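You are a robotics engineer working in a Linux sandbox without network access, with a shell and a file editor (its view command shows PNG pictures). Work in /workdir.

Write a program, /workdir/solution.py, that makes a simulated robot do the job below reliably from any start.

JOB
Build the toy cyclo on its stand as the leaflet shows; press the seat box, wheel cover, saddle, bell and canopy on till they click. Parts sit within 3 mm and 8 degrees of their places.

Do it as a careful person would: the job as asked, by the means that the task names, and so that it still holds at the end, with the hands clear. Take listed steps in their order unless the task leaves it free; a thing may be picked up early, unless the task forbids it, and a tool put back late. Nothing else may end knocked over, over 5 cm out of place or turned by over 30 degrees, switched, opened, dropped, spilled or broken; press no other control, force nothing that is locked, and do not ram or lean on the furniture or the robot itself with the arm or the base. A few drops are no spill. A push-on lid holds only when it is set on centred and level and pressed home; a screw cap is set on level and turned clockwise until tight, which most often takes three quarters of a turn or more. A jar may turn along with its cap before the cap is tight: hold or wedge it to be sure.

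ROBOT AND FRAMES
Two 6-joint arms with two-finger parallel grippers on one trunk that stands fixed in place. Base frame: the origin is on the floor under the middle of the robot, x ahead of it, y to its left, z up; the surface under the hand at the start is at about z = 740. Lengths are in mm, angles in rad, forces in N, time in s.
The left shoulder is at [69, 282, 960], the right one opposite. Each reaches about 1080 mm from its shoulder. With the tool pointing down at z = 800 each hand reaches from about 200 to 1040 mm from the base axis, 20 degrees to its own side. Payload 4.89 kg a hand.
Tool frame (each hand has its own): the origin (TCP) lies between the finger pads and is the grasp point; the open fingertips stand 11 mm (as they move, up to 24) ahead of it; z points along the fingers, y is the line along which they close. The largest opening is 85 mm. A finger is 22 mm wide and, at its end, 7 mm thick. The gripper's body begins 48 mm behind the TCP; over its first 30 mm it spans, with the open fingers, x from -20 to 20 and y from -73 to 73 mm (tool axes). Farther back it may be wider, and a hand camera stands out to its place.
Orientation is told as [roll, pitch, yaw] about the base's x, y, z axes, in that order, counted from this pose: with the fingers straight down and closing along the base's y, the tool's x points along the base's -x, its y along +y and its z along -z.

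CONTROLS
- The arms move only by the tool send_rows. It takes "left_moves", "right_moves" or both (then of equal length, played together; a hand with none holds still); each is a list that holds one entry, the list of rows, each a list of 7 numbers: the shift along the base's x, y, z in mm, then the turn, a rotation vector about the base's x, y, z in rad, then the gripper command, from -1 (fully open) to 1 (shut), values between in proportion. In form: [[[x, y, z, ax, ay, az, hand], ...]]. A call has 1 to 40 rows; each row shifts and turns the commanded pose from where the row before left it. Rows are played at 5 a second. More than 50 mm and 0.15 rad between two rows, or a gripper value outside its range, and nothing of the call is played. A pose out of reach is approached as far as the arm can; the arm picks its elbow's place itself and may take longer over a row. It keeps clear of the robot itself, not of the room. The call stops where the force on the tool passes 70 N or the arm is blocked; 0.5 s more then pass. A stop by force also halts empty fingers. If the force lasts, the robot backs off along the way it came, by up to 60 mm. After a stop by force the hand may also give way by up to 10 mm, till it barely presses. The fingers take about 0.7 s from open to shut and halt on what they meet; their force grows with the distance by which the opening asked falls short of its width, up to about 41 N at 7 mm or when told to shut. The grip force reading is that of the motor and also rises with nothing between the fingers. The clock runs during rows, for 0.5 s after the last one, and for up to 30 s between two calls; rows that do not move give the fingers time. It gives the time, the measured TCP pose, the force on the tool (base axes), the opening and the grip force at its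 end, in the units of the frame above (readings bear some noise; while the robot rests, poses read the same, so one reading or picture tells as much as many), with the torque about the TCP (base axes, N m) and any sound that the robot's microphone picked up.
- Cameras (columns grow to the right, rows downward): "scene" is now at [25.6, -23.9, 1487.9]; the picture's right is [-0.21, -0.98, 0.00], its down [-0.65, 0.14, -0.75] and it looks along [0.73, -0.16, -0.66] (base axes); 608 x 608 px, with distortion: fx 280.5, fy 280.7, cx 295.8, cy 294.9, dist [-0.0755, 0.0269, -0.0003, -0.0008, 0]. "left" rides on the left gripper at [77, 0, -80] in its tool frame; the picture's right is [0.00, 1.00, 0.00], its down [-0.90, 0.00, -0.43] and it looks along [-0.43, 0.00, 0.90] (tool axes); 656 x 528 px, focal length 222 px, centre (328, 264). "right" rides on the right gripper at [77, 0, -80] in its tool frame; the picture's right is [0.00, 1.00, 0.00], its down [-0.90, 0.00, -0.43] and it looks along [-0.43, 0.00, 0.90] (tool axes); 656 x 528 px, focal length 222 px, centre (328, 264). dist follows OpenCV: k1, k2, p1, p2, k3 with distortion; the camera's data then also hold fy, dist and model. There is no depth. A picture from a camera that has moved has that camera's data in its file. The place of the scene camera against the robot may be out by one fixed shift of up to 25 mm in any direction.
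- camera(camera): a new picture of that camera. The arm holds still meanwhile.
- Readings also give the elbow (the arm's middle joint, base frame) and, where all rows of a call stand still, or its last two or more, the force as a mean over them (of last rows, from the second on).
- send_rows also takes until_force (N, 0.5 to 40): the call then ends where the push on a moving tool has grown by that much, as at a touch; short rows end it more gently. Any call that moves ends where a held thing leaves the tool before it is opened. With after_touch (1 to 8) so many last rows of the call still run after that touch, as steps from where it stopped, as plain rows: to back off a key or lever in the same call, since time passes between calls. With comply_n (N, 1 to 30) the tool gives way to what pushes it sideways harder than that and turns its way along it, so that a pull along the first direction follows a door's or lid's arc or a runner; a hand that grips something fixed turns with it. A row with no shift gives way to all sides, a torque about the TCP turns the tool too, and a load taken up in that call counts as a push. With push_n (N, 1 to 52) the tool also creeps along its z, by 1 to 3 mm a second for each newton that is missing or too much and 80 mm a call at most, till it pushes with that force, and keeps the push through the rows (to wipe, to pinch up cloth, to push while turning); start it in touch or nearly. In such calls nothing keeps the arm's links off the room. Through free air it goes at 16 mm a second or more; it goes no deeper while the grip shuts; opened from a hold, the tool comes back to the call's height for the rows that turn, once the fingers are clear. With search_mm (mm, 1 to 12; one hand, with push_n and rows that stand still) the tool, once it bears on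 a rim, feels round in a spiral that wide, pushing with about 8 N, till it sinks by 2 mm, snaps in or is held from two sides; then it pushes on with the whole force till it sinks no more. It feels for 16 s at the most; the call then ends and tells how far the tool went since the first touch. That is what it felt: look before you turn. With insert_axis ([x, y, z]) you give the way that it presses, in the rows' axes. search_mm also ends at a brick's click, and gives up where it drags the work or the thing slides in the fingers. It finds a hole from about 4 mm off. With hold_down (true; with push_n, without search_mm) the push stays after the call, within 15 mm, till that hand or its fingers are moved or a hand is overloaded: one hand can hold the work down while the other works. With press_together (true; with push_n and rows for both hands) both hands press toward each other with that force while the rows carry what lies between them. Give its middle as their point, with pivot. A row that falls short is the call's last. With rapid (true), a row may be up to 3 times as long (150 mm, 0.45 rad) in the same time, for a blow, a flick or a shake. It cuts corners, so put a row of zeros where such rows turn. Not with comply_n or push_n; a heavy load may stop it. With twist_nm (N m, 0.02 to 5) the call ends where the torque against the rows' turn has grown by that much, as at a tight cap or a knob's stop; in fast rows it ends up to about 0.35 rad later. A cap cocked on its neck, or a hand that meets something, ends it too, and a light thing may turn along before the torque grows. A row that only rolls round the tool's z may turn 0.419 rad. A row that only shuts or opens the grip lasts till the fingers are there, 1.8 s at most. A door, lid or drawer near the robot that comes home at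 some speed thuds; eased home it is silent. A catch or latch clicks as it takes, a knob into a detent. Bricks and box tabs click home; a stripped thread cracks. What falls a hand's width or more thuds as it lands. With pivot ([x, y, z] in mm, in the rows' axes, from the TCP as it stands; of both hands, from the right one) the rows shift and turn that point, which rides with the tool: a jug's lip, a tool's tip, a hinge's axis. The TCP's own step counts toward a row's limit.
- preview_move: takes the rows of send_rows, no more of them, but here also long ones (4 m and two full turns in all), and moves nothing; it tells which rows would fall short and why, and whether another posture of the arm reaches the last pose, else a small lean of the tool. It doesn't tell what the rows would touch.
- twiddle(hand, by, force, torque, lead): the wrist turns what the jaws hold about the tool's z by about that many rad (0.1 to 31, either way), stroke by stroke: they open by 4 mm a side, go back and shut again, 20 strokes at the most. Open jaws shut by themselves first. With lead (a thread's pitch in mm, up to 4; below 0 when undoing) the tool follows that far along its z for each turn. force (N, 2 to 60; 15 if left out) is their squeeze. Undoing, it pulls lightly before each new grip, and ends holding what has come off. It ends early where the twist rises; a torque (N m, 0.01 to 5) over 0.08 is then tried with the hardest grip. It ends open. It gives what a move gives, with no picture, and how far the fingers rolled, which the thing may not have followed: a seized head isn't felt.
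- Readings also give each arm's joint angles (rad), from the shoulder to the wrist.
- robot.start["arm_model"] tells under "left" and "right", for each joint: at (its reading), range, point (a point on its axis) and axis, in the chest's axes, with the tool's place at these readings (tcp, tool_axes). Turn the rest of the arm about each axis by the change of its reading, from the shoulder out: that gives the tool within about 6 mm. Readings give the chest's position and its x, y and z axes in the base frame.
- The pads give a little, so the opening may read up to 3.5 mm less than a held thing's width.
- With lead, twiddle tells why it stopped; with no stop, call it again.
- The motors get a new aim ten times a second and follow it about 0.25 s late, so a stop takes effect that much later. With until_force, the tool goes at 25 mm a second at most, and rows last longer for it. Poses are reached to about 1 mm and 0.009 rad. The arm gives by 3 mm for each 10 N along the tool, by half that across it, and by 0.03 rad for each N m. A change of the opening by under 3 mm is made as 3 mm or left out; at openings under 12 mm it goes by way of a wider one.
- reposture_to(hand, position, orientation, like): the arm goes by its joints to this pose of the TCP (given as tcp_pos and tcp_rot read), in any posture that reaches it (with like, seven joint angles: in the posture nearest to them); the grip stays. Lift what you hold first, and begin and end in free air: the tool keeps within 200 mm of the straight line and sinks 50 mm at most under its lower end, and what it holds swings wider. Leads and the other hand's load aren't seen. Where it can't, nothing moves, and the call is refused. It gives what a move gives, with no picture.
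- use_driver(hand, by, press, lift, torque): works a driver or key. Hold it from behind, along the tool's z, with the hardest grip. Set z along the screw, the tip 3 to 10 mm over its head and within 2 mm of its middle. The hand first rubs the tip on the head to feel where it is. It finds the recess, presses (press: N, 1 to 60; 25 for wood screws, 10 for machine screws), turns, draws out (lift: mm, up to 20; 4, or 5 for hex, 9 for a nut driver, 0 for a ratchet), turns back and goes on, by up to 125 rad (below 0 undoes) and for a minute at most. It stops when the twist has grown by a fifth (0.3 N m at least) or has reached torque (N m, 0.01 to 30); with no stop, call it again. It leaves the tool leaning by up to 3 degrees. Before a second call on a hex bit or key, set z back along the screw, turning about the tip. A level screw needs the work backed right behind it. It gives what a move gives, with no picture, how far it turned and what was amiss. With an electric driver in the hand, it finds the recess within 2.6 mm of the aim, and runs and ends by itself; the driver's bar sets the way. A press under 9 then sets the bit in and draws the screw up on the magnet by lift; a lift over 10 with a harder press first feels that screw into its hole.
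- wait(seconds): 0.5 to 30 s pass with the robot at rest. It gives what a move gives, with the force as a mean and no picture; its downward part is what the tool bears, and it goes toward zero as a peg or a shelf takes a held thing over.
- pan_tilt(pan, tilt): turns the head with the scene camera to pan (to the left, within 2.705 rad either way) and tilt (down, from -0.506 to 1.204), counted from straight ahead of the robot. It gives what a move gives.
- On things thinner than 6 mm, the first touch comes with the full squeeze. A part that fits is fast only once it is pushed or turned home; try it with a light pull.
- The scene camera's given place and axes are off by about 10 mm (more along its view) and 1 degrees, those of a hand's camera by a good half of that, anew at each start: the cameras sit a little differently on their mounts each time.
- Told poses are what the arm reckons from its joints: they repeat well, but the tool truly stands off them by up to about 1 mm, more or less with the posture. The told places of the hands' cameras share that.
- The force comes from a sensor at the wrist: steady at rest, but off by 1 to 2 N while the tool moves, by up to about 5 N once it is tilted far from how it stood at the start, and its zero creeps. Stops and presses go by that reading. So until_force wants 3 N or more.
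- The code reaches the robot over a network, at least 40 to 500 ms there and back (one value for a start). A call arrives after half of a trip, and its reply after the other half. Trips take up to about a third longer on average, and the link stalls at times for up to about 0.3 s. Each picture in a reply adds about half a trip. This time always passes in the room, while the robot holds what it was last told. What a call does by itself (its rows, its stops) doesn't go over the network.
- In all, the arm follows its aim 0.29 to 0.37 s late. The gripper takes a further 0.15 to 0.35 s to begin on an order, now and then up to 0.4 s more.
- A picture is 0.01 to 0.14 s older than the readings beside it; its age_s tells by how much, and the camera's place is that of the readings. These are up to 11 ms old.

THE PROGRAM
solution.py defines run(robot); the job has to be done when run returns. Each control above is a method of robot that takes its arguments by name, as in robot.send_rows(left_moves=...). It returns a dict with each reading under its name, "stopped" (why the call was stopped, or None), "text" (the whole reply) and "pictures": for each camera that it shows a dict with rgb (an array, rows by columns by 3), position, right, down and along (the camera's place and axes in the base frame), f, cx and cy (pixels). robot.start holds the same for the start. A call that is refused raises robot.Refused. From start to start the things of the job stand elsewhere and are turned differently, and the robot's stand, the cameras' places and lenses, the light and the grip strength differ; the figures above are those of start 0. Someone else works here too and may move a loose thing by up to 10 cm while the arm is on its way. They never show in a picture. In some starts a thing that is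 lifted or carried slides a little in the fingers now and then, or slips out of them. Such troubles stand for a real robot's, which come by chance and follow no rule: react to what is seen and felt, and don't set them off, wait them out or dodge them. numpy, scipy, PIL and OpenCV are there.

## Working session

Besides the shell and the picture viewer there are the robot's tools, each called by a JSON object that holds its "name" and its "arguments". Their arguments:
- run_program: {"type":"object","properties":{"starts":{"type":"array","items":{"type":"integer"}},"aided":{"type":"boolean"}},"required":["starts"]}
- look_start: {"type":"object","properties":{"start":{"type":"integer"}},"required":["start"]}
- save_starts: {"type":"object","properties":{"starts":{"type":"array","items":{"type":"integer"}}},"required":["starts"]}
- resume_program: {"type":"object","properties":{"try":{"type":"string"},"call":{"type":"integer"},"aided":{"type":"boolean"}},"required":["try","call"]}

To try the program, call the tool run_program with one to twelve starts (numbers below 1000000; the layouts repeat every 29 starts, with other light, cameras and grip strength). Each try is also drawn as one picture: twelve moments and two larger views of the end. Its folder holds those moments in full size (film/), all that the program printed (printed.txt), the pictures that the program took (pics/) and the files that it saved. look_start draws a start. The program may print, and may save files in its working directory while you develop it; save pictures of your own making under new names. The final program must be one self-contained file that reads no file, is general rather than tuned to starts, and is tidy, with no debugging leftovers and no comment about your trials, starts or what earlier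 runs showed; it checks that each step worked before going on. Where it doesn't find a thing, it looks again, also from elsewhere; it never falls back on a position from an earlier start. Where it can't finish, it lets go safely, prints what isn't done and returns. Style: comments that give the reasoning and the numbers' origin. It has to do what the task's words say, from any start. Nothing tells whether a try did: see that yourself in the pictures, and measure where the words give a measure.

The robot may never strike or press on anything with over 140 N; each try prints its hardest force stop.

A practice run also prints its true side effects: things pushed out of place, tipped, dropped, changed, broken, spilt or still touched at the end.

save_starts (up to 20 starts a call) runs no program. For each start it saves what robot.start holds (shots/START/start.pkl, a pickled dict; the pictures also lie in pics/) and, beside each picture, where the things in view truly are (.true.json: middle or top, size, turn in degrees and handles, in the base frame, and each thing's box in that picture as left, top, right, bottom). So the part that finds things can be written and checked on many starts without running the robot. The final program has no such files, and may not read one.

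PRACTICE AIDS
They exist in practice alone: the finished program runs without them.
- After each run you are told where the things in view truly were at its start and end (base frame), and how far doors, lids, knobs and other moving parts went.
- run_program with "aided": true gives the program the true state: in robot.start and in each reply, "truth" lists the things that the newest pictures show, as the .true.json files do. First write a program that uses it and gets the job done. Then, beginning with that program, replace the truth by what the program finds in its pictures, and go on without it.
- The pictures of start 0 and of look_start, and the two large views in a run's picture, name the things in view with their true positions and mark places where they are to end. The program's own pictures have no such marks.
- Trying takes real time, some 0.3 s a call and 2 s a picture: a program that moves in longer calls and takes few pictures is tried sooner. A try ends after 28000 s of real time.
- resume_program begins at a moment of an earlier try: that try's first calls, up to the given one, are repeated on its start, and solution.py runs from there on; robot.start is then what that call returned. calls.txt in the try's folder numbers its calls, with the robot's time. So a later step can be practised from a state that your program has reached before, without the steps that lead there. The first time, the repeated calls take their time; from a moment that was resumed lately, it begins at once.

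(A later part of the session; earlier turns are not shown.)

```bash
cd /workdir && cat src/z_dev.py; cat mk.sh res.py; echo ----; cat runs/039_start98/printed.txt | head -150
```

```text
# ---- dev hooks (not part of the final program) ----
import pickle, time, traceback
np.set_printoptions(precision=2, suppress=True, linewidth=170)
import warnings; warnings.filterwarnings('ignore', 'Gimbal')
def _show(T): return f"{np.round(T[:3,3],1)} {np.round(Rotation.from_matrix(T[:3,:3]).as_euler('xyz',degrees=True),1)}"
class _Spy:
    def __init__(s, robot): s.r, s.start, s.n, s.truth, s.last, s.Refused, s.t, s.aim = robot, robot.start, globals().get('CALL0', 0), {}, None, robot.Refused, 0, {}
    def __getattr__(s, k):
        def call(**a):
            d = getattr(s.r, k)(**a); s.n += 1
            for t in d.get('truth', []): s.truth[t['name']] = t
            if 'heard' in d: print('   HEARD', s.n, d['heard'], a.get('push_n', ''))
            if k == 'send_rows':
                side = 'left' if 'left_moves' in a else 'right'; rows = np.array(a[side + '_moves'][0]); p = np.array(d[side + '_tcp_pos'])
                with open('track.txt', 'a') as f: print(s.n, side, int(bool(d['stopped'])), int('push_n' in a), *rows[:, :3].sum(0).round(3), *p, *d[side + '_contact_force'], d[side + '_grip_width'], file=f)
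            if k == 'camera': s.last = d['pictures'][a['camera']]
            else:
                s.t = d['time_s']
                if d['stopped'] and ('until_force' not in a or 'as was asked' not in d['stopped']): print('   STOP', s.n, d['stopped'][:100], _job.load and _show(_job.load.pose))
            return d
        return call
_spy = None; _job = None
def _wrap(cls, k, after):
    f = getattr(cls, k)
    def g(self, *a, **kw):
        t = time.time(); r = f(self, *a, **kw); after(self, a, r, time.time() - t); return r
    setattr(cls, k, g)
def _looked(arm, a, view, t):
    view.n = _spy.n
    pickle.dump(dict(side=arm.side, tool=arm.tool, opening=arm.opening, mount=arm.mount, poses=dict(_job.poses), built=list(_job.placed), truth=dict(_spy.truth),
                     held=_job.load and (_job.load.name, _job.load.grip), pic={k: v for k, v in _spy.last.items() if k != 'rgb'}), open(f'look{_spy.n:03d}.pkl', 'wb'))
_wrap(Arm, 'look', _looked)
def _planned(j, a, h, t):
    tl = lambda s: round(np.degrees(np.arccos(min(1, -(s.part @ h.grasp.tool)[2, 2]))))
    print(f"[{_spy.n}] {a[0]}: {h.arm.side} {'ROUGH ' * h.grasp.rough}{'FINAL' if h.final else 'via '+_show(h.end.part)} w={h.grasp.width} open {h.start.opening:.0f}/{h.end.opening:.0f} tilt {tl(h.start)}/{tl(h.end)} cost {h.cost:.1f} at {h.start.part[:2,3].round()} ({t:.1f}s)")
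_wrap(Job, 'plan', _planned)
_sight = Job.sight; _fits = []
def _s(j, *a):
    r = _sight(j, *a); _fits.append(r); return r
Job.sight = _s
_measure = Job.measure_grip
def _m(j):
    _fits.clear(); l = j.load; g0, s0 = l.grip, l.settled; r = _measure(j); m = SHAPES[l.name].middle; p = j.place(l.name)[:3, 3]
    d = apply(l.grip, m) - apply(g0, m); a = rotvec(l.grip @ inv(g0)) / DEG
    if s0 is not l.settled or norm(d) > 1.5 or norm(a) > 1.5 or _fits[0][2].share < 0.45:
        print(f"   [{_spy.n}] {'SLID' if s0 is not l.settled else 'grip'} {d} {a} shift {apply(r, p) - p} sup", ' '.join(f"{f[2].share:.2f}/{f[2].evidence:.0f}" for f in _fits), f"of {_fits[0][2].borders:.0f}")
    return r
Job.measure_grip = _m
_check = Job.check_seat
def _c(j, view, name):
    _fits.clear(); place = j.poses[name]
    try: _check(j, view, name)
    finally:
        T, shift, s = max(_fits, key=lambda f: f[2].evidence); off = inv(shift @ place) @ T; d, a = offset(name, T, shift @ place)
        if d > 1.5 or a > 2.5 * DEG or s.share < 0.45 or name == 'canopy': print(f"   [{view.n}] seat {name} {apply(off, SHAPES[name].middle) - SHAPES[name].middle} {rotvec(off) / DEG} sup {s.share:.2f}/{s.borders:.0f}")
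Job.check_seat = _c
_lmove = Load.move
def _lm(l, T, **o):
    r = _lmove(l, T, **o)
    if r and o.get('until_force') != 3: print(f"   [{_spy.n}] touch {o['until_force']} N at {(l.pose - T)[:3, 3]}")
    return r
Load.move = _lm
_wrap(Job, 'calibrate', lambda j, a, r, t: len(a[1]) > 1 and print('   mounts', [_show(x.mount) for x in j.arms], 'stand', _show(j.poses['stand'])))
_find = find
def find(c, name, known, rests, tumbled=False, expected=()):
    t = time.time(); r = _find(c, name, known, rests, tumbled, expected)
    moved = r and len(expected) == 1 and offset(name, r.pose, expected[0])
    if not r or (name != 'stand' and (not r.plausible or r.support.share < 0.45 or (_job.table is not None and (len(c) > 1 or moved[0] > 2 or moved[1] > 0.05)))):
        print(f"   [{_spy.n}] find {name} ({len(c)} views, {len(rests)}{'t' * tumbled}, {time.time() - t:.0f}s)", r and f"area {r.paint_share:.2f} edges {r.support.share:.2f}/{r.support.borders:.0f} {_show(r.pose)} mid {apply(r.pose, SHAPES[name].middle).round()}",
              {k: v for k, v in _spy.truth.get({'frame': 'cyclo frame'}.get(name, name), {}).items() if k in ('centre', 'tilt', 'yaw')})
    return r
_advance = Job.advance
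_KEYS = ('poses', 'table', 'placed', 'clicked', 'sagging', 'lost', 'failed', 'presses')
def _adv(j, name):
    if not j.load: pickle.dump(dict({k: getattr(j, k) for k in _KEYS}, arms=[(a.mount, a.grip) for a in j.arms], n=_spy.n), open(f'state{_spy.n:03d}.pkl', 'wb'))
    if globals().get('UNTIL') and UNTIL not in j.undone(): raise SystemError('until')
    return _advance(j, name)
Job.advance = _adv
_init = Job.__init__
def _new(self, robot):
    global _job
    _job = self; _init(self, robot)
    if st := globals().get('RESUME'):
        for k in _KEYS:
            if k in st: setattr(self, k, st[k])
        self.clicked = [n for n in PLACES if n in self.clicked]
        for a, (m, g) in zip(self.arms, st['arms']): a.mount, a.grip = m, g
        self.take_stock = lambda: None
Job.__init__ = _new
_wrap(Room, 'sidestep', lambda r, a, by, t: by.any() and print(f'   [{_spy.n}] SIDESTEP {by} ({t:.1f}s)'))
_follow = Arm.follow
def _f(arm, poses, **o):
    l = _job.load
    if l and l.arm is arm and _chaos and l.name in _chaos and l.hop.final and len(poses) > 8 and gap(poses[0], poses[-1])[0] > 60:
        left = np.array([norm((T - poses[-1])[:2, 3]) for T in poses]); k = max(1, np.argmax(left <= _chaos.pop(l.name)))
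        _follow(arm, poses[:k]); print(f'   [{_spy.n}] CHAOS drop {l.name} {left[k]:.0f} mm before its place, at', apply(l.pose, SHAPES[l.name].middle).round())
        arm.set_opening(l.hop.grasp.width + 12); arm.send(np.zeros((3, 6))); arm.set_opening(0)
        raise Trouble('chaos')
    return _follow(arm, poses, **o)
Arm.follow = _f
_chaos = {}
_run = run
def run(robot):
    global _spy
    _spy = _Spy(robot); t = time.time()
    if n := globals().get('CHAOS'):
        g = np.random.default_rng(int(robot.start['pictures']['scene']['rgb'].sum()) if 'scene' in robot.start.get('pictures', {}) else 0)
        _chaos.update(n if type(n) is dict else {list(PLACES)[k]: g.uniform(5, 130) for k in g.choice(len(PLACES), n, replace=False)}); print('chaos', _chaos)
    try: _run(_spy)
    except SystemError: pass
    except Exception: traceback.print_exc(file=__import__('sys').stdout)
    out = []
    for n in PLACES:
        if (q := _spy.truth.get({'frame': 'cyclo frame'}.get(n, n))) and 'stand' in _job.poses:
            e = np.array(q['centre']) - apply(_job.place(n), SHAPES[n].middle)
            if norm(e) > 1.6 or q['tilt'] > 2 and n not in IN_RACK: out.append(f"{n} {e.round(1)} tilt {q['tilt']}")
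    print(f'calls {_spy.n} sim {_spy.t:.0f}s real {time.time() - t:.0f}s off:', out)
#!/bin/sh
cd /workdir; if [ "$1" = final ]; then cat src/[a-y]_*.py > solution.py; else cat src/[a-z]_*.py > solution.py; fi; python3 -c "import ast;ast.parse(open('solution.py').read())"; wc -l solution.py
# res.py <run prefix> <call>: dev build that resumes from that run's saved state
import sys,glob,pickle,base64
src=''.join(open(f).read() for f in sorted(glob.glob('src/[a-z]_*.py')))
run=glob.glob(f'runs/{sys.argv[1]}*')[0]; st=pickle.load(open(f'{run}/state{int(sys.argv[2]):03d}.pkl','rb'))
src+=f"\nimport base64\nRESUME=pickle.loads(base64.b64decode({base64.b64encode(pickle.dumps(st))!r})); CALL0={st['n']}\n"
if len(sys.argv)>3: src+=open(sys.argv[3]).read()
open('solution.py','w').write(src); print(run,st.get('built') or st.get('placed'))
----
   [520] find bell (3 views, 3t, 5s) area 0.78 edges 0.68/80 [ 782.9 -207.2  799.8] [-0.  0. 24.] mid [ 783. -207.  808.] {'centre': [781.0, -208.0, 808.0], 'yaw': -159.0, 'tilt': 0}
[520] bell: right ROUGH via [605. -50. 740.] [ -0.   0. 159.] w=17.994062697438082 open 38/38 tilt 29/29 cost 6.8 at [ 783. -207.] (7.6s)
   [544] find bell (3 views, 3t, 3s) area 0.80 edges 0.82/119 [604.7 -50.4 740. ] [  0.   -0.  178.2] mid [605. -50. 748.] {'centre': [604.0, -51.0, 748.0], 'yaw': -25.0, 'tilt': 0}
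[544] bell: right FINAL w=17.9 open 38/38 tilt 0/0 cost 1.5 at [605. -50.] (2.0s)
   HEARD 570 snap 12
[571] backrest: right via [ 605.  -102.4  740. ] [  0.   0. -90.] w=53.8 open 74/74 tilt 33/60 cost 7.5 at [1049. -319.] (0.2s)
   [574] find backrest (1 views, 6t, 1s) area 0.88 edges 0.73/201 [ 965.5 -321.8  746.4] [13.3 88.3 15.1] mid [1010. -320.  750.] {'centre': [1009.0, -320.0, 749.0], 'yaw': -178.0, 'tilt': 90}
backrest: the backrest isn't where it was
   [581] find backrest (3 views, 6t, 4s) area 0.87 edges 0.61/388 [ 964.8 -321.5  747. ] [-77.9  89.2 -76.4] mid [1009. -320.  750.] {'centre': [1009.0, -320.0, 749.0], 'yaw': -178.0, 'tilt': 90}
[581] backrest: right via [ 560.4 -100.   746.9] [-0. 90.  0.] w=53.8 open 74/74 tilt 15/15 cost 3.0 at [ 965. -322.] (1.1s)
   [605] find backrest (3 views, 6t, 4s) area 0.89 edges 0.69/381 [561.4 -99.4 746.5] [46.5 89.4 46. ] mid [ 606. -100.  749.] {'centre': [605.0, -100.0, 749.0], 'yaw': 180.0, 'tilt': 90}
[605] backrest: right via [ 701.2 -396.2  741.2] [ -0.  10. -45.] w=53.8 open 74/74 tilt 22/57 cost 6.8 at [561. -99.] (0.4s)
   [628] find backrest (3 views, 6t, 4s) area 0.98 edges 0.52/302 [ 703.  -396.8  752.2] [-145.1  -89.7   99.8] mid [ 672. -365.  750.] {'centre': [672.0, -365.0, 749.0], 'yaw': -45.0, 'tilt': 90}
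[628] backrest: right via [ 603.3 -101.7  740. ] [   0.    0. -135.] w=53.8 open 74/74 tilt 38/52 cost 6.2 at [ 703. -397.] (0.3s)
[645] backrest: right FINAL w=53.8 open 74/74 tilt 0/0 cost 0.9 at [ 603. -102.] (0.1s)
[663] canopy: left FINAL w=53.8 open 74/74 tilt 22/22 cost 4.8 at [967.  89.] (0.1s)
   HEARD 684 pop, snap 22
   [689] seat canopy [-1.3   0.91  0.69] [ 0.23 -0.64 -2.14] sup 0.92/553
   [705] seat bell [-0.59 -0.44  1.5 ] [-0.64  0.84  0.55] sup 0.79/55
bell: the bell isn't fast
   [720] seat bell [-0.65 -0.86  2.43] [-0.67  0.19  0.45] sup 0.80/59
bell: the bell isn't fast
[720] bell: right via [ 630. -175.  740.] [  0.   0. -45.] w=17.9 open 38/38 tilt 0/0 cost 1.5 at [ 770. -130.] (1.5s)
   [724] find bell (1 views, 3t, 2s) area 0.51 edges 0.68/46 [ 771.3 -133.9  900.9] [180.    0.  -68.6] mid [ 771. -134.  893.] {'centre': [770.0, -130.0, 888.0], 'yaw': 97.0, 'tilt': 0}
bell: the bell isn't where it was
   [731] find bell (3 views, 3t, 4s) area 0.69 edges 0.58/127 [ 771.5 -130.   880.2] [  0.    0.1 -88.3] mid [ 772. -130.  888.] {'centre': [770.0, -130.0, 888.0], 'yaw': 97.0, 'tilt': 0}
   [745] seat bell [-0.19 -0.91  2.13] [-1.09  0.07  0.04] sup 0.83/56
bell: the bell isn't fast
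   [760] seat bell [-0.15 -0.45  1.59] [-0.59  0.47  0.05] sup 0.83/56
bell: the bell isn't fast
   [775] seat bell [-0.12 -1.02  2.32] [-0.4   0.65 -0.16] sup 0.80/57
bell: the bell isn't fast
[775] bell: right via [ 630. -175.  740.] [0. 0. 0.] w=17.9 open 38/38 tilt 0/0 cost 1.5 at [ 770. -130.] (1.8s)
   [779] find bell (1 views, 3t, 2s) area 0.60 edges 0.72/30 [ 771.5 -119.8  892.2] [-90.   60.  179.9] mid [ 771. -128.  892.] {'centre': [771.0, -130.0, 888.0], 'yaw': 98.0, 'tilt': 0}
bell: the bell isn't where it was
   [786] find bell (3 views, 3t, 5s) area 0.65 edges 0.65/123 [ 771.6 -129.9  880.3] [  0.    0.1 -88.6] mid [ 772. -130.  889.] {'centre': [771.0, -130.0, 888.0], 'yaw': 98.0, 'tilt': 0}
   [793] find canopy (3 views, 6t, 5s) area 0.20 edges 0.31/14 [1121.1  -91.9  767.5] [-94.1  -4.8  -3.9] mid [1122.  -82.  767.] {'centre': [770.0, -57.0, 917.0], 'yaw': -90.0, 'tilt': 4}
   [814] find canopy (8 views, 6t, 8s) area 0.72 edges 0.82/1162 [770.8 -51.6 907.1] [-0.3  4.2 89.7] mid [771. -51. 917.] {'centre': [770.0, -57.0, 917.0], 'yaw': -90.0, 'tilt': 4}
   [822] find canopy (3 views, 6t, 4s) area 0.76 edges 0.94/1433 [771.  -57.5 907.5] [  0.1  -4.2 -90.3] mid [771. -57. 917.] {'centre': [770.0, -57.0, 917.0], 'yaw': -90.0, 'tilt': 4}
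   [836] seat bell [-0.16 -0.82  2.16] [-0.48  0.3   0.06] sup 0.82/56
bell: the bell isn't fast
   [851] seat bell [-0.15 -1.17  2.48] [-0.66  0.3  -0.08] sup 0.83/55
bell: the bell isn't fast
   [866] seat bell [-0.1  -0.91  2.02] [-1.23  0.28 -0.04] sup 0.83/56
bell: the bell isn't fast
gave up on the bell
Not done: bell, canopy.
calls 867 sim 1947s real 803s off: ['seat pad [0.8 1.1 1.3] tilt 0', 'backrest [-0.2  3.8  1.2] tilt 4', 'canopy [-0.2  6.3 -0.8] tilt 4']
```

```bash
cd /workdir && cat src/f_arm.py; cat src/c_parts.py; cat src/b_paint.py
```

```text
# ----------------------------------------------------------------------------
# Arms
# ----------------------------------------------------------------------------

CAMERA_IN_TOOL = np.array([77.0, 0.0, -80.0])
FULL_OPENING = 85.0
LINK_RADIUS = 62.0


def fingertip(opening):
    """How far the tips stand ahead of the TCP: 11 to 24 mm, swung on links of 57 mm."""
    return 11 + 0.935 * (np.sqrt(57.15 ** 2 - (opening / 2 - 4.9) ** 2) - 43.05)


@functools.cache
def hand_solids(opening, with_body=True):
    """The gripper in the tool's axes; its own camera sees only the fingers and the palm."""
    half, tip, share = opening / 2, fingertip(opening), opening / FULL_OPENING
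    knuckle_y, knuckle_z = 55 + 8 * share, -67 - 21 * share
    links = np.array([(half + 0.5, tip - 38), (half + 13, tip - 37), (half + 30, tip - 44), (half + 33, tip - 50),
                      (knuckle_y + 7, knuckle_z), (knuckle_y, knuckle_z - 8), (30, -97), (6, -80)])
    links = links[ConvexHull(links).vertices]
    solids = [prism([(21, -48), (40, -80), (38, -100), (-38, -100), (-40, -80), (-21, -48)], 0, -22, 22, "hand")]
    for side in (1, -1):
        solids += [box(-11, 11, side * half, side * (half + 7), tip - 38, tip, "hand"),
                   box(-8, 8, side * (half + 7), side * (half + 12.5), tip - 40, tip - 6, "hand"),
                   prism(links * (side, 1), 0, -19.5, 19.5, "hand")]
    if with_body:  # wrist, camera and the connector opposite it
        solids += [rod(2, 0, 0, 41, -210, -92, "hand", sides=10), box(38, 101, -16, 16, -126, -78, "hand"),
                   box(-63, -30, -18, 18, -122, -80, "hand")]
    return solids


def line(A, B, step=40.0):
    """Poses on the straight way from A to B, one for each row; a row may turn by 0.15 rad."""
    distance, angle = gap(A, B)
    count = int(max(distance / step, angle / 0.13)) + 1
    return [between(A, B, k / count) for k in range(1, count + 1)]


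@functools.cache
def hand_in_view(opening):
    """What the hand hides from its camera, with a millimetre to spare."""
    solids = []
    for s in hand_solids(opening, False):
        grown = s.corners + np.sign(s.corners - s.middle) * (1.0, 0.5, 1.0)
        solids.append(Solid(*np.split(grown, 2), "hand"))
    return Shape(solids, step=10)


class Trouble(Exception):
    """A step didn't work."""


class Arm:
    """One arm: its readings, its kinematics and plain moves."""

    def __init__(self, robot, side, sounds):
        self.robot, self.side, self.sounds = robot, side, sounds
        model = robot.start["arm_model"][side]
        point, axis = np.array(model["point"]), np.array(model["axis"])
        flat = np.eye(3) - np.outer(axis[1], axis[1])
        wrist = point[5] + axis[5] * ((point[6] - point[5]) @ axis[5])
        self.base = point[0] + robot.start["chest position"]
        self.outside = np.sign(self.base[1])
        self.sense = np.sign(axis[0][2])  # the left arm mirrors the right
        self.upper, self.fore = norm((point[3] - point[1]) @ flat), norm((point[4] - point[3]) @ flat)
        self.link, self.offset = norm((wrist - point[4]) @ flat), (wrist - point[0]) @ axis[1]
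        self.tool_length = norm(model["tcp"] - wrist)
        # Stay clear of the joints' stops, and of a stretched elbow or wrist, where the arm is unsteady.
        self.limits = np.delete(model["range"], 2, 0) + (0.08, -0.08)
        self.limits[2, 0], self.limits[4] = 0.35, (0.5, np.pi - 0.5)
        self.mount = np.eye(4)
        self.grip = -1.0
        self.read(robot.start)

    def listen(self, reply):
        self.sounds += re.findall("snap|pop|thud", str(reply.get("heard")).replace("click", "snap"))
        return reply

    def read(self, reply):
        turn = Rotation.from_euler("xyz", reply[f"{self.side}_tcp_rot"]).as_matrix()
        self.tool = pose(reply[f"{self.side}_tcp_pos"], turn @ TOOL_DOWN)
        self.opening = reply[f"{self.side}_grip_width"]
        return self.listen(reply)

    def joints(self, T, slack=0.0):
        """The joint angles (elbow up) for a pose of the tool; None if out of reach."""
        ahead = T[:3, 2]
        wrist = T[:3, 3] - self.tool_length * ahead - self.base
        span = np.hypot(wrist[0], wrist[1])
        if span < abs(self.offset) + 60:
            return None
        pan = np.arctan2(wrist[1], wrist[0]) - np.arcsin(self.offset / span)
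        outward, sideways = rot(pan * Z).T[:2]
        link = unit(np.cross(ahead, sideways))
        r, z = (wrist - self.link * link) @ np.c_[outward, Z]
        cosine = (r * r + z * z - self.upper ** 2 - self.fore ** 2) / (2 * self.upper * self.fore)
        if abs(cosine) >= 1:
            return None
        elbow = np.arccos(cosine)
        shoulder = np.arctan2(r, z) - np.arctan2(self.fore * np.sin(elbow), self.upper + self.fore * cosine)
        roll = np.arctan2(link @ T[:3, 1], -link @ T[:3, 0])
        q = np.array([self.sense * pan, shoulder, elbow, shoulder + elbow + np.arctan2(link[2], link @ outward),
                      np.arccos(np.clip(self.sense * ahead @ sideways, -1, 1)), self.sense * roll])
        return q if (q > self.limits[:, 0] - slack).all() and (q < self.limits[:, 1] + slack).all() else None

    def posture(self, q):
        """The tool's pose at joint angles q, and the corners of the arm's line from shoulder to wrist."""
        pan = rot(self.sense * q[0] * Z)
        bent = pan @ rot((q[1] + q[2] - q[3]) * Y)
        aside = self.offset * pan[:, 1]
        links = [aside, self.upper * pan @ rot(q[1] * Y) @ Z, -aside, self.fore * pan @ rot((q[1] + q[2]) * Y) @ Z,
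                 aside, self.link * bent[:, 0]]
        corners = self.base + np.cumsum(links, axis=0)
        axes = bent @ rot(self.sense * (np.pi / 2 - q[4]) * X) @ TOOL_DOWN @ rot(self.sense * q[5] * Z)
        return pose(corners[-1] + self.tool_length * axes[:, 2], axes), corners

    def spine(self, T):
        """Points along the arm as far as the hand's root; the links lie within LINK_RADIUS of them."""
        q = self.joints(T, slack=0.4)
        if q is None:
            return None
        corners = np.vstack([self.posture(q)[1], apply(T, -170 * Z)])
        return np.vstack([np.linspace(a, b, int(norm(b - a) / 45) + 2) for a, b in itertools.pairwise(corners)])

    def swing(self, A, B):
        """Poses from A to B with all joints turning evenly, which keeps them within their ranges."""
        a, b = self.joints(A, slack=0.4), self.joints(B, slack=0.4)
        coarse = [self.posture(q)[0] for q in np.linspace(a, b, 9)]
        count = int(8 * max(max(np.divide(gap(*pair), (42, 0.13))) for pair in itertools.pairwise(coarse))) + 1
        return [self.posture(q)[0] for q in np.linspace(a, b, count + 1)[1:]]

    def send(self, rows, **options):
        """Plays rows; tells whether they ended at the touch that was asked for."""
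        rows = [[*map(float, row), self.grip] for row in rows]
        try:
            stopped = self.read(self.robot.send_rows(**{f"{self.side}_moves": [rows]}, **options))["stopped"]
        except self.robot.Refused as refusal:
            raise Trouble(str(refusal)) from refusal
        if stopped and ("until_force" not in options or "left the tool" in stopped):
            raise Trouble(stopped)
        return bool(stopped)

    def follow(self, poses, **options):
        rows = [np.r_[B[:3, 3] - A[:3, 3], rotvec(B[:3, :3] @ A[:3, :3].T)]
                for A, B in itertools.pairwise([self.tool] + poses)]
        return any(self.send(rows[first:first + 40], **options) for first in range(0, len(rows), 40))

    def move(self, T, step=40.0, **options):
        return self.follow(line(self.tool, T, step), **options)

    def set_opening(self, opening):
        self.grip = float(np.clip(1 - 2 * opening / FULL_OPENING, -1, 1))
        self.send(np.zeros((2, 6)))

    def look(self):
        view = View(self.listen(self.robot.camera(camera=self.side))["pictures"][self.side], self.side)
        view.mount, view.hand = self.mount, [(hand_in_view(round(self.opening)), self.tool)]
        return view


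# ----------------------------------------------------------------------------
# The kit, as measured on the parts. Every part is drawn as it sits on the
# cyclo: x toward the rear, z up, its underside (or its axle) at z = 0.
# ----------------------------------------------------------------------------

TABLE_Z = 740.0
PEG_HEIGHT = 10.0


def peg(x, y, z, radius=3.0):
    shaft, tip = circle(x, y, radius, 16), circle(x, y, radius - 1.2, 16)
    return [prism(shaft, 2, z, z + 7.9, "wood", 0),
            Solid(np.insert(shaft, 2, z + 7.9, 1), np.insert(tip, 2, z + 9.4, 1), "wood", 0)]


def square_peg(x, z):
    return [box(x - 3.8, x + 3.8, -3.8, 3.8, z, z + PEG_HEIGHT, "wood", 0.8)]


def grooved_bar(x0, x1, y0, y1, groove):
    return [box(x0, groove - 3.7, y0, y1, 0, 15.9, "green"),
            box(groove - 3.7, groove + 3.7, y0, y1, 0, 7.6, "green"),
            box(groove + 3.7, x1, y0, y1, 0, 15.9, "green")]


def wheel(y):
    return [rod(1, 0, 0, 39.9, y - 4.6, y + 4.6, "black", 1.5, 48),
            rod(1, 0, 0, 33.5, y - 4.65, y + 4.65, "spokes", 0, 32),
            rod(1, 0, 0, 6.5, y - 6, y + 6, "red")]


def arch(radius, start, corners):
    """The wheel cover's outline; its centre lies 5 mm below the cover's foot."""
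    angle = np.linspace(start, np.pi - start, corners)
    return np.c_[radius * np.cos(angle), radius * np.sin(angle) - 5]


def mirrored(half):
    return half + [(x, -y) for x, y in half[::-1]]


def bell_ring(radius, z):
    return np.insert(circle(0, 0, radius, 24), 2, z, 1)


def leaflet_panel(y0, y1, up0, up1, lift, paint):
    """A patch of the leaflet, which leans back by 30.4 degrees from its lower edge."""
    lean = pose(axes=rot(-30.4 * DEG * Y))
    corners = box(-3 if lift == 0 else 0, lift, y0, y1, up0, up1, paint).corners
    return Solid(apply(lean, corners[:4]), apply(lean, corners[4:]), paint, 0)


STAND = Shape(
    [box(-49.3, 294.4, -64.3, 64.3, 0, 12, "brown", 1.5), box(-6.6, 6.6, -21.8, 21.8, 12, 43.8, "wood", 0.8),
     box(165.3, 178.7, -8.7, 8.7, 12, 43.8, "wood", 0.8)] + peg(0, 0, 43.8, 4.7) + peg(172, 0, 43.8)
    + [rod(2, x, y, 3.5, 12, 12.8, "steel") for x in (-38, 283) for y in (-52, 52)], step=2.0)
RACK = Shape(
    [box(-20, 20, -115, 145, 0, 3.8, "wood")]
    + [box(x0, x1, y - half, y + half, z0, z1, "wood")
       for y, half in ((-85, 9), (-13, 4), (13, 4), (84, 5), (126, 5))
       for x0, x1, z0, z1 in ((-12, 12, 3.8, 42.6), (-12, -3.7, 42.6, 49.6), (3.7, 12, 42.6, 49.6))], step=2.0)
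LEAFLET = Shape([leaflet_panel(-210, 210, 3, 303, 0, "paper"),
                 leaflet_panel(10, 193, 19, 88, 0.2, "brown")], step=5.0)

SHAPES = {
    "stand": STAND, "rack": RACK, "leaflet": LEAFLET,
    "frame": Shape(
        grooved_bar(-75, 38, -26.9, 26.9, 0) + grooved_bar(38, 142, -10.9, 10.9, 105)
        + [box(142, 152, -19.9, 19.9, 0, 15.9, "green")]
        + grooved_bar(152, 228, 8.1, 19.9, 195) + grooved_bar(152, 228, -19.9, -8.1, 195)
        + square_peg(-57, 15.9) + square_peg(62, 15.9)
        + [s for x, y in ((-20, 0), (24, 14), (24, -14), (93, 0), (117, 0), (175, -14), (215, 14))
           for s in peg(x, y, 15.9)]),
    "single wheel": Shape(wheel(0) + [rod(1, 0, 0, 2.9, -20, 20, "steel")]),
    "pedal crank": Shape(
        [rod(1, 0, 0, 13.9, 12, 18, "orange", 0.5, 32), rod(1, 0, 0, 13.9, -18, -12, "orange", 0.5, 32),
         rod(1, 0, 0, 2.9, -12, 12, "steel"),
         box(8.2, 19.8, 18, 33.8, -2.7, 2.7, "black", 1), box(-19.8, -8.2, -33.8, -18, -2.7, 2.7, "black", 1)]),
    "front wheel pair": Shape(
        wheel(50) + wheel(-50) + [rod(1, 0, 0, 2.9, -28.5, 28.5, "steel"),
                                  rod(1, 0, 0, 5.9, 28.5, 44, "wood"), rod(1, 0, 0, 5.9, -44, -28.5, "wood")]),
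    "wheel cover": Shape(
        [prism(arch(47.25, 0.106, 21), 1, 20.7, 23.4, "blue", 0),
         prism(arch(47.25, 0.106, 21), 1, -23.4, -20.7, "blue", 0),
         prism(arch(47.5, 0.59, 17), 1, -20.7, 20.7, "blue", 0),
         box(-30, 30, 7.5, 20.7, 0, 21.4, "blue"), box(-30, 30, -20.7, -7.5, 0, 21.4, "blue")]),
    "seat box": Shape([box(-33.8, 33.8, -26.8, 26.8, 0, 27.8, "wood")] + square_peg(-8, 27.8)
                      + peg(27, 14, 27.8) + peg(27, -14, 27.8)),
    "footrest": Shape([box(-15.9, 15.9, -26.8, 26.8, 0, 15.9, "grey"),
                       prism([(-15.65, 15.9), (-8.95, 15.9), (-19.1, 39.6), (-23.8, 37.8)], 1, -26.8, 26.8, "grey")]),
    "saddle": Shape([box(-18.9, 18.9, -9.9, 9.9, 0, 13.8, "wood"), rod(2, 0, 0, 5, 13.8, 56.3, "wood", 0),
                     prism(mirrored([(-23.8, 5.2), (8.7, 14.6), (15.4, 13.9), (19.4, 8.8)]),
                           2, 56.3, 67.5, "brown", 1.5)]),
    "seat pad": Shape([box(-24.8, 24.8, -24.8, 24.8, 0, 16.9, "red", 1.5)]),
    "handlebar": Shape([box(-9.9, 9.9, -9.9, 9.9, 0, 79.9, "yellow", 1), rod(1, 0, 72, 4, -24, 24, "steel"),
                        rod(1, 0, 72, 5, 24, 42, "black"), rod(1, 0, 72, 5, -42, -24, "black")] + peg(0, 0, 79.9)),
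    "bell": Shape([Solid(bell_ring(*a), bell_ring(*b), "gold", 0) for a, b in
                   itertools.pairwise([(9, 0), (9, 11.5), (8, 14.6), (4.5, 16.4)])], step=1.0),
    "backrest": Shape([box(-6.9, 6.9, -26.9, 26.9, 0, 79.8, "wood"), box(-11.8, -6.9, -22.7, 22.7, 22.3, 65, "red", 1.5)]
                      + peg(0, 14, 79.8) + peg(0, -14, 79.8)),
    "canopy": Shape(
        [box(-41, 41, -27, 27, 16.3, 19, "cream"), box(-41, 41, 23.9, 26.9, 0, 16.3, "red"),
         box(-41, 41, -26.9, -23.9, 0, 16.3, "red"), box(-41, -38, -23.9, 23.9, 0, 16.3, "red"),
         box(27, 41, -23.9, 23.9, 0, 16.3, "cream")]
        + [box(x - 4, x + 4, -26, 26, 19, 19.1, "red", 0) for x in (-30, -12, 6, 24)]),
}

# Where the turning parts hang in their rack. Their axles come to rest turned by 15 degrees.
AXLE_AT_REST = rot(-15 * DEG * Y)
IN_RACK = {name: pose((0, y, 45.7), AXLE_AT_REST)
           for name, y in (("single wheel", 0), ("pedal crank", -85), ("front wheel pair", 105))}
SHAPES["loaded rack"] = Shape(RACK.solids + [Solid(*np.split(apply(T, s.corners), 2), s.paint, s.bevel)
                                             for name, T in IN_RACK.items() for s in SHAPES[name].solids], step=2.0)

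# The turns that leave a part as it looks: so many about z, and any about a round part's axis.
SAME_AFTER = {name: [pose(axes=rot(2 * np.pi * k / count * Z)) for k in range(count)] for name, count in
              (dict.fromkeys(SHAPES, 1) | dict.fromkeys(["wheel cover", "handlebar", *IN_RACK], 2)
               | {"seat pad": 4, "bell": 12}).items()}
ROUND = {"bell": Z, "single wheel": Y, "front wheel pair": Y}

# The leaflet's steps in order, with each part's place on the cyclo (origin: the frame's
# underside below the front axle). Within a step the leaflet leaves the order free.
PLACES = {
    "frame": (0, 0, 0),
    "front wheel pair": (0, 0, 10.5), "pedal crank": (105, 0, 10.5), "single wheel": (195, 0, 10.5),
    "seat box": (2, 0, 16), "wheel cover": (195, 0, 16),
    "footrest": (-57, 0, 16), "saddle": (105, 0, 16),
    "seat pad": (-6, 0, 44), "handlebar": (62, 0, 16),
    "bell": (62, 0, 96), "backrest": (29, 0, 44),
    "canopy": (-5, 0, 124),
}
SITS_ON = dict.fromkeys(PLACES, "frame") | {
    "frame": "stand", "seat pad": "seat box", "backrest": "seat box", "bell": "handlebar", "canopy": "backrest"}
CYCLO_ON_STAND = np.array([40, 0, 44])
# The parts that click, each with the point of its top that lies over its pegs.
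CLICKING = {"seat box": (9.5, 0, 27.8), "wheel cover": (0, 0, 42.5), "saddle": (0, 0, 67.5),
            "bell": (0, 0, 16.4), "canopy": (34, 0, 19)}


def likeness(name, poses, T):
    """The cosines of the angles between T and a part at these poses, after each of SAME_AFTER."""
    turns = np.array([T[:3, :3].T @ poses[..., :3, :3] @ same[:3, :3] for same in SAME_AFTER[name]])
    return turns @ ROUND[name] @ ROUND[name] if name in ROUND else (np.einsum("...ii", turns) - 1) / 2


def most_alike(name, T, U):
    """Of the poses in which a part looks as at T, the one that is turned most like U."""
    T = T @ SAME_AFTER[name][likeness(name, T, U).argmax()]
    if name in ROUND:
        return pose(T[:3, 3], swing_onto(U[:3, :3] @ ROUND[name], T[:3, :3] @ ROUND[name]) @ U[:3, :3])
    return T


def offset(name, T, U):
    """The distance between a part's middles at two poses, and the angle between them."""
    T, middle = most_alike(name, T, U), SHAPES[name].middle
    return norm(apply(T, middle) - apply(U, middle)), gap(T, U)[1]


# How each paint differs from the table top in a picture: in log brightness, log red/green
# and log green/blue (medians over the kit), and how far gloss spreads it toward plain grey.
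PAINTS = {
    "table": (-0.08, 0.0, 0.0, 0.03), "green": (-0.73, -0.5, 0.09, 0.16), "blue": (-0.53, -0.38, -0.53, 0.13),
    "red": (-0.65, 0.7, -0.05, 0.24), "yellow": (-0.53, 0.15, 0.85, 0.18), "gold": (-0.69, 0.21, 0.74, 0.25),
    "orange": (-0.64, 0.45, 0.51, 0.14), "wood": (-0.41, 0.11, 0.2, 0.06), "brown": (-1.0, 0.17, -0.06, 0.11),
    "grey": (-0.5, -0.04, -0.12, 0.04), "black": (-1.3, -0.03, -0.12, 0.05), "cream": (-0.05, 0.0, 0.0, 0.03),
    "steel": (-0.45, -0.02, -0.08, 0.04), "paper": (0.15, -0.03, -0.12, 0.04), "hand": (-1.3, -0.03, -0.12, 0.05),
    "spokes": (-0.3, 0.0, 0.0, 0.03),
}
PAINT = {name: index for index, name in enumerate(PAINTS)}
TINTS, GLOSS = np.split(np.array(list(PAINTS.values())), [3], axis=1)
```

```bash
cd /workdir && ls runs/039_start98 | head -30; sed -n 675,692p runs/039_start98/calls.txt | cut -c1-330; grep -h "HEARD" runs/*/printed.txt | awk '{$2="";print}' | sort | uniq -c | sort -rn | head -30; grep -n "pop" runs/*/printed.txt | head -30
```

```text
calls.txt
film
film.png
look516.pkl
look518.pkl
look520.pkl
look524.pkl
look527.pkl
look540.pkl
look542.pkl
look544.pkl
look548.pkl
look551.pkl
look556.pkl
look559.pkl
look564.pkl
look574.pkl
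look577.pkl
look579.pkl
look581.pkl
look585.pkl
look588.pkl
look594.pkl
look601.pkl
look603.pkl
look605.pkl
look609.pkl
look612.pkl
look617.pkl
look624.pkl
675 1577.9 s camera
676 1579.2 s send_rows
677 1580.8 s send_rows
678 1581.0 s camera
679 1582.2 s send_rows
680 1584.8 s send_rows
681 1586.3 s send_rows
682 1587.9 s send_rows
683 1589.4 s send_rows
684 1591.1 s send_rows
685 1592.7 s send_rows
686 1593.6 s send_rows
687 1595.6 s send_rows
688 1597.5 s send_rows
689 1597.5 s camera
690 1604.5 s send_rows
691 1606.6 s send_rows
692 1611.8 s send_rows
     47 HEARD  snap 22
     20 HEARD  snap 12
     18 HEARD  snap 30
     16 HEARD  snap 16
     15 HEARD  thud
     14 HEARD  pop
     13 HEARD  snap 8
      8 HEARD  snap
      7 HEARD  pop 2
      4 HEARD  snap 26
      3 HEARD  snap, pop 22
      3 HEARD  snap 23
      1 HEARD  snap, pop 30
      1 HEARD  snap 2
      1 HEARD  pop, snap 22
runs/015_start51/printed.txt:26:   HEARD 193 pop 
runs/016_start51/printed.txt:26:pop None [819.7, -212.5, 910.0] [-0.3, 0.1, -0.1] [820.7, 2.7, 851.7] [-3.5, 3.9, 24.4] [('cyclo frame', [820.0, -95.0, 797.0], 0), ('single wheel', [819.0, -214.0, 795.0], 15), ('wheel cover', [820.0, -213.0, 823.0], 0)]
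runs/016_start51/printed.txt:49:heard: pop
runs/017_start51/printed.txt:15:pop None [819.9, -213.1, 867.2] [-0.1, -0.7, 4.1] [0.08, 0.01, 0.0] [-1.5, 2.0, 25.5] [([821.0, -213.0, 822.0], [801.0, 844.0])]
runs/018_start51/printed.txt:1:pop None [820.1, -212.9, 872.3] [-0.3, -0.1, 0.2] [0.03, -0.06, 0.0] [-3.2, 3.8, 24.2] [([819.0, -214.0, 795.0], [746.0, 844.0]), ([820.0, -213.0, 823.0], [801.0, 844.0])]
runs/018_start51/printed.txt:9:pop None [820.0, -213.3, 875.3] [0.3, 0.0, 0.3] [0.01, 0.0, 0.0] [-1.9, 1.8, 25.6] [([819.0, -214.0, 795.0], [746.0, 844.0]), ([821.0, -213.0, 823.0], [801.0, 844.0])]
runs/018_start51/printed.txt:17:pop None [818.1, -212.4, 874.5] [0.0, -0.7, 1.0] [0.11, -0.02, 0.02] [-1.7, 1.9, 25.4] [([819.0, -214.0, 795.0], [746.0, 844.0]), ([821.0, -213.0, 823.0], [801.0, 844.0])]
runs/018_start51/printed.txt:24:pop None [819.0, -212.8, 881.2] [-0.2, 0.8, -0.2] [-0.1, -0.05, 0.0] [-1.5, 2.0, 26.0] [([819.0, -214.0, 795.0], [746.0, 844.0]), ([821.0, -213.0, 823.0], [801.0, 844.0])]
runs/020_start59/printed.txt:35:   HEARD 375 snap, pop 22
runs/020_start64/printed.txt:15:   HEARD 172 pop 
runs/020_start64/printed.txt:18:   HEARD 190 pop 
runs/020_start64/printed.txt:21:   HEARD 208 pop 
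runs/020_start64/printed.txt:37:   HEARD 287 pop 
runs/020_start64/printed.txt:40:   HEARD 305 pop 
runs/020_start64/printed.txt:43:   HEARD 323 pop 
runs/020_start64/printed.txt:52:   HEARD 397 pop 
runs/020_start64/printed.txt:55:   HEARD 415 pop 
runs/020_start64/printed.txt:58:   HEARD 433 pop 
runs/020_start67/printed.txt:16:   HEARD 176 pop 
runs/020_start67/printed.txt:46:   HEARD 409 snap, pop 30
runs/021_start64/printed.txt:13:   HEARD 176 pop 2
runs/021_start64/printed.txt:29:   HEARD 195 pop 2
runs/021_start64/printed.txt:44:   HEARD 213 pop 2
runs/022_start64/printed.txt:8:   HEARD 171 pop 2
runs/023_start64/printed.txt:8:   HEARD 171 pop 2
runs/024_start64/printed.txt:9:   HEARD 172 pop 2
runs/024_start64/printed.txt:18:   HEARD 183 pop 2
runs/031_start89/printed.txt:34:   HEARD 392 snap, pop 22
runs/031_start92/printed.txt:32:   HEARD 362 snap, pop 22
runs/032_start99/printed.txt:21:   HEARD 221 pop 
```

```bash
cd /workdir; cat runs/039_start98/track.txt | sed -n '/^67[0-9]/p;/^68[0-9]/p'
```

```text
671 left 0 0 -0.569 -1.034 0.361 988.3 87.1 766.6 -0.1 -0.2 -0.7 73.7
672 left 0 0 0.0 0.0 0.0 988.2 87.0 766.8 0.1 -0.5 -1.3 54.0
673 left 0 0 0.0 0.0 29.0 988.2 86.8 795.5 -0.5 -0.1 -1.3 54.0
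674 left 0 0 -218.033 -172.171 174.158 771.0 -84.8 970.0 -0.9 1.3 -0.8 54.0
676 left 0 0 -0.923 -0.908 -0.346 769.9 -85.5 970.4 -0.6 1.2 -1.3 54.0
677 left 0 0 0.177 -0.208 -22.746 770.2 -85.6 947.0 -0.3 1.4 -0.5 54.0
679 left 0 0 -0.101 -0.079 0.641 770.2 -85.8 947.9 -0.5 1.5 -1.0 54.0
680 left 0 0 -0.101 0.121 -12.459 770.2 -85.6 936.0 -1.1 1.4 1.6 54.0
681 left 0 1 0.0 0.0 0.0 770.3 -87.1 936.1 -1.3 2.1 7.0 54.0
682 left 0 1 0.0 0.0 0.0 770.3 -88.2 935.9 -2.2 2.4 11.5 54.0
683 left 0 1 0.0 0.0 0.0 770.5 -89.9 935.8 -3.0 2.5 16.1 54.0
684 left 0 1 0.0 0.0 0.0 770.4 -91.0 934.3 -3.2 2.4 21.1 54.0
685 left 0 1 0.0 0.0 0.0 770.4 -88.9 934.3 -0.6 -1.4 6.5 54.0
686 left 0 0 0.329 3.816 -0.19 770.4 -85.4 935.0 -0.7 -1.7 5.6 54.0
687 left 0 0 0.0 0.0 0.0 770.3 -85.3 935.2 -1.0 1.1 -0.8 73.9
688 left 0 0 -0.03 -0.0 70.0 770.7 -84.1 1000.8 -1.2 1.0 -0.8 73.9
```

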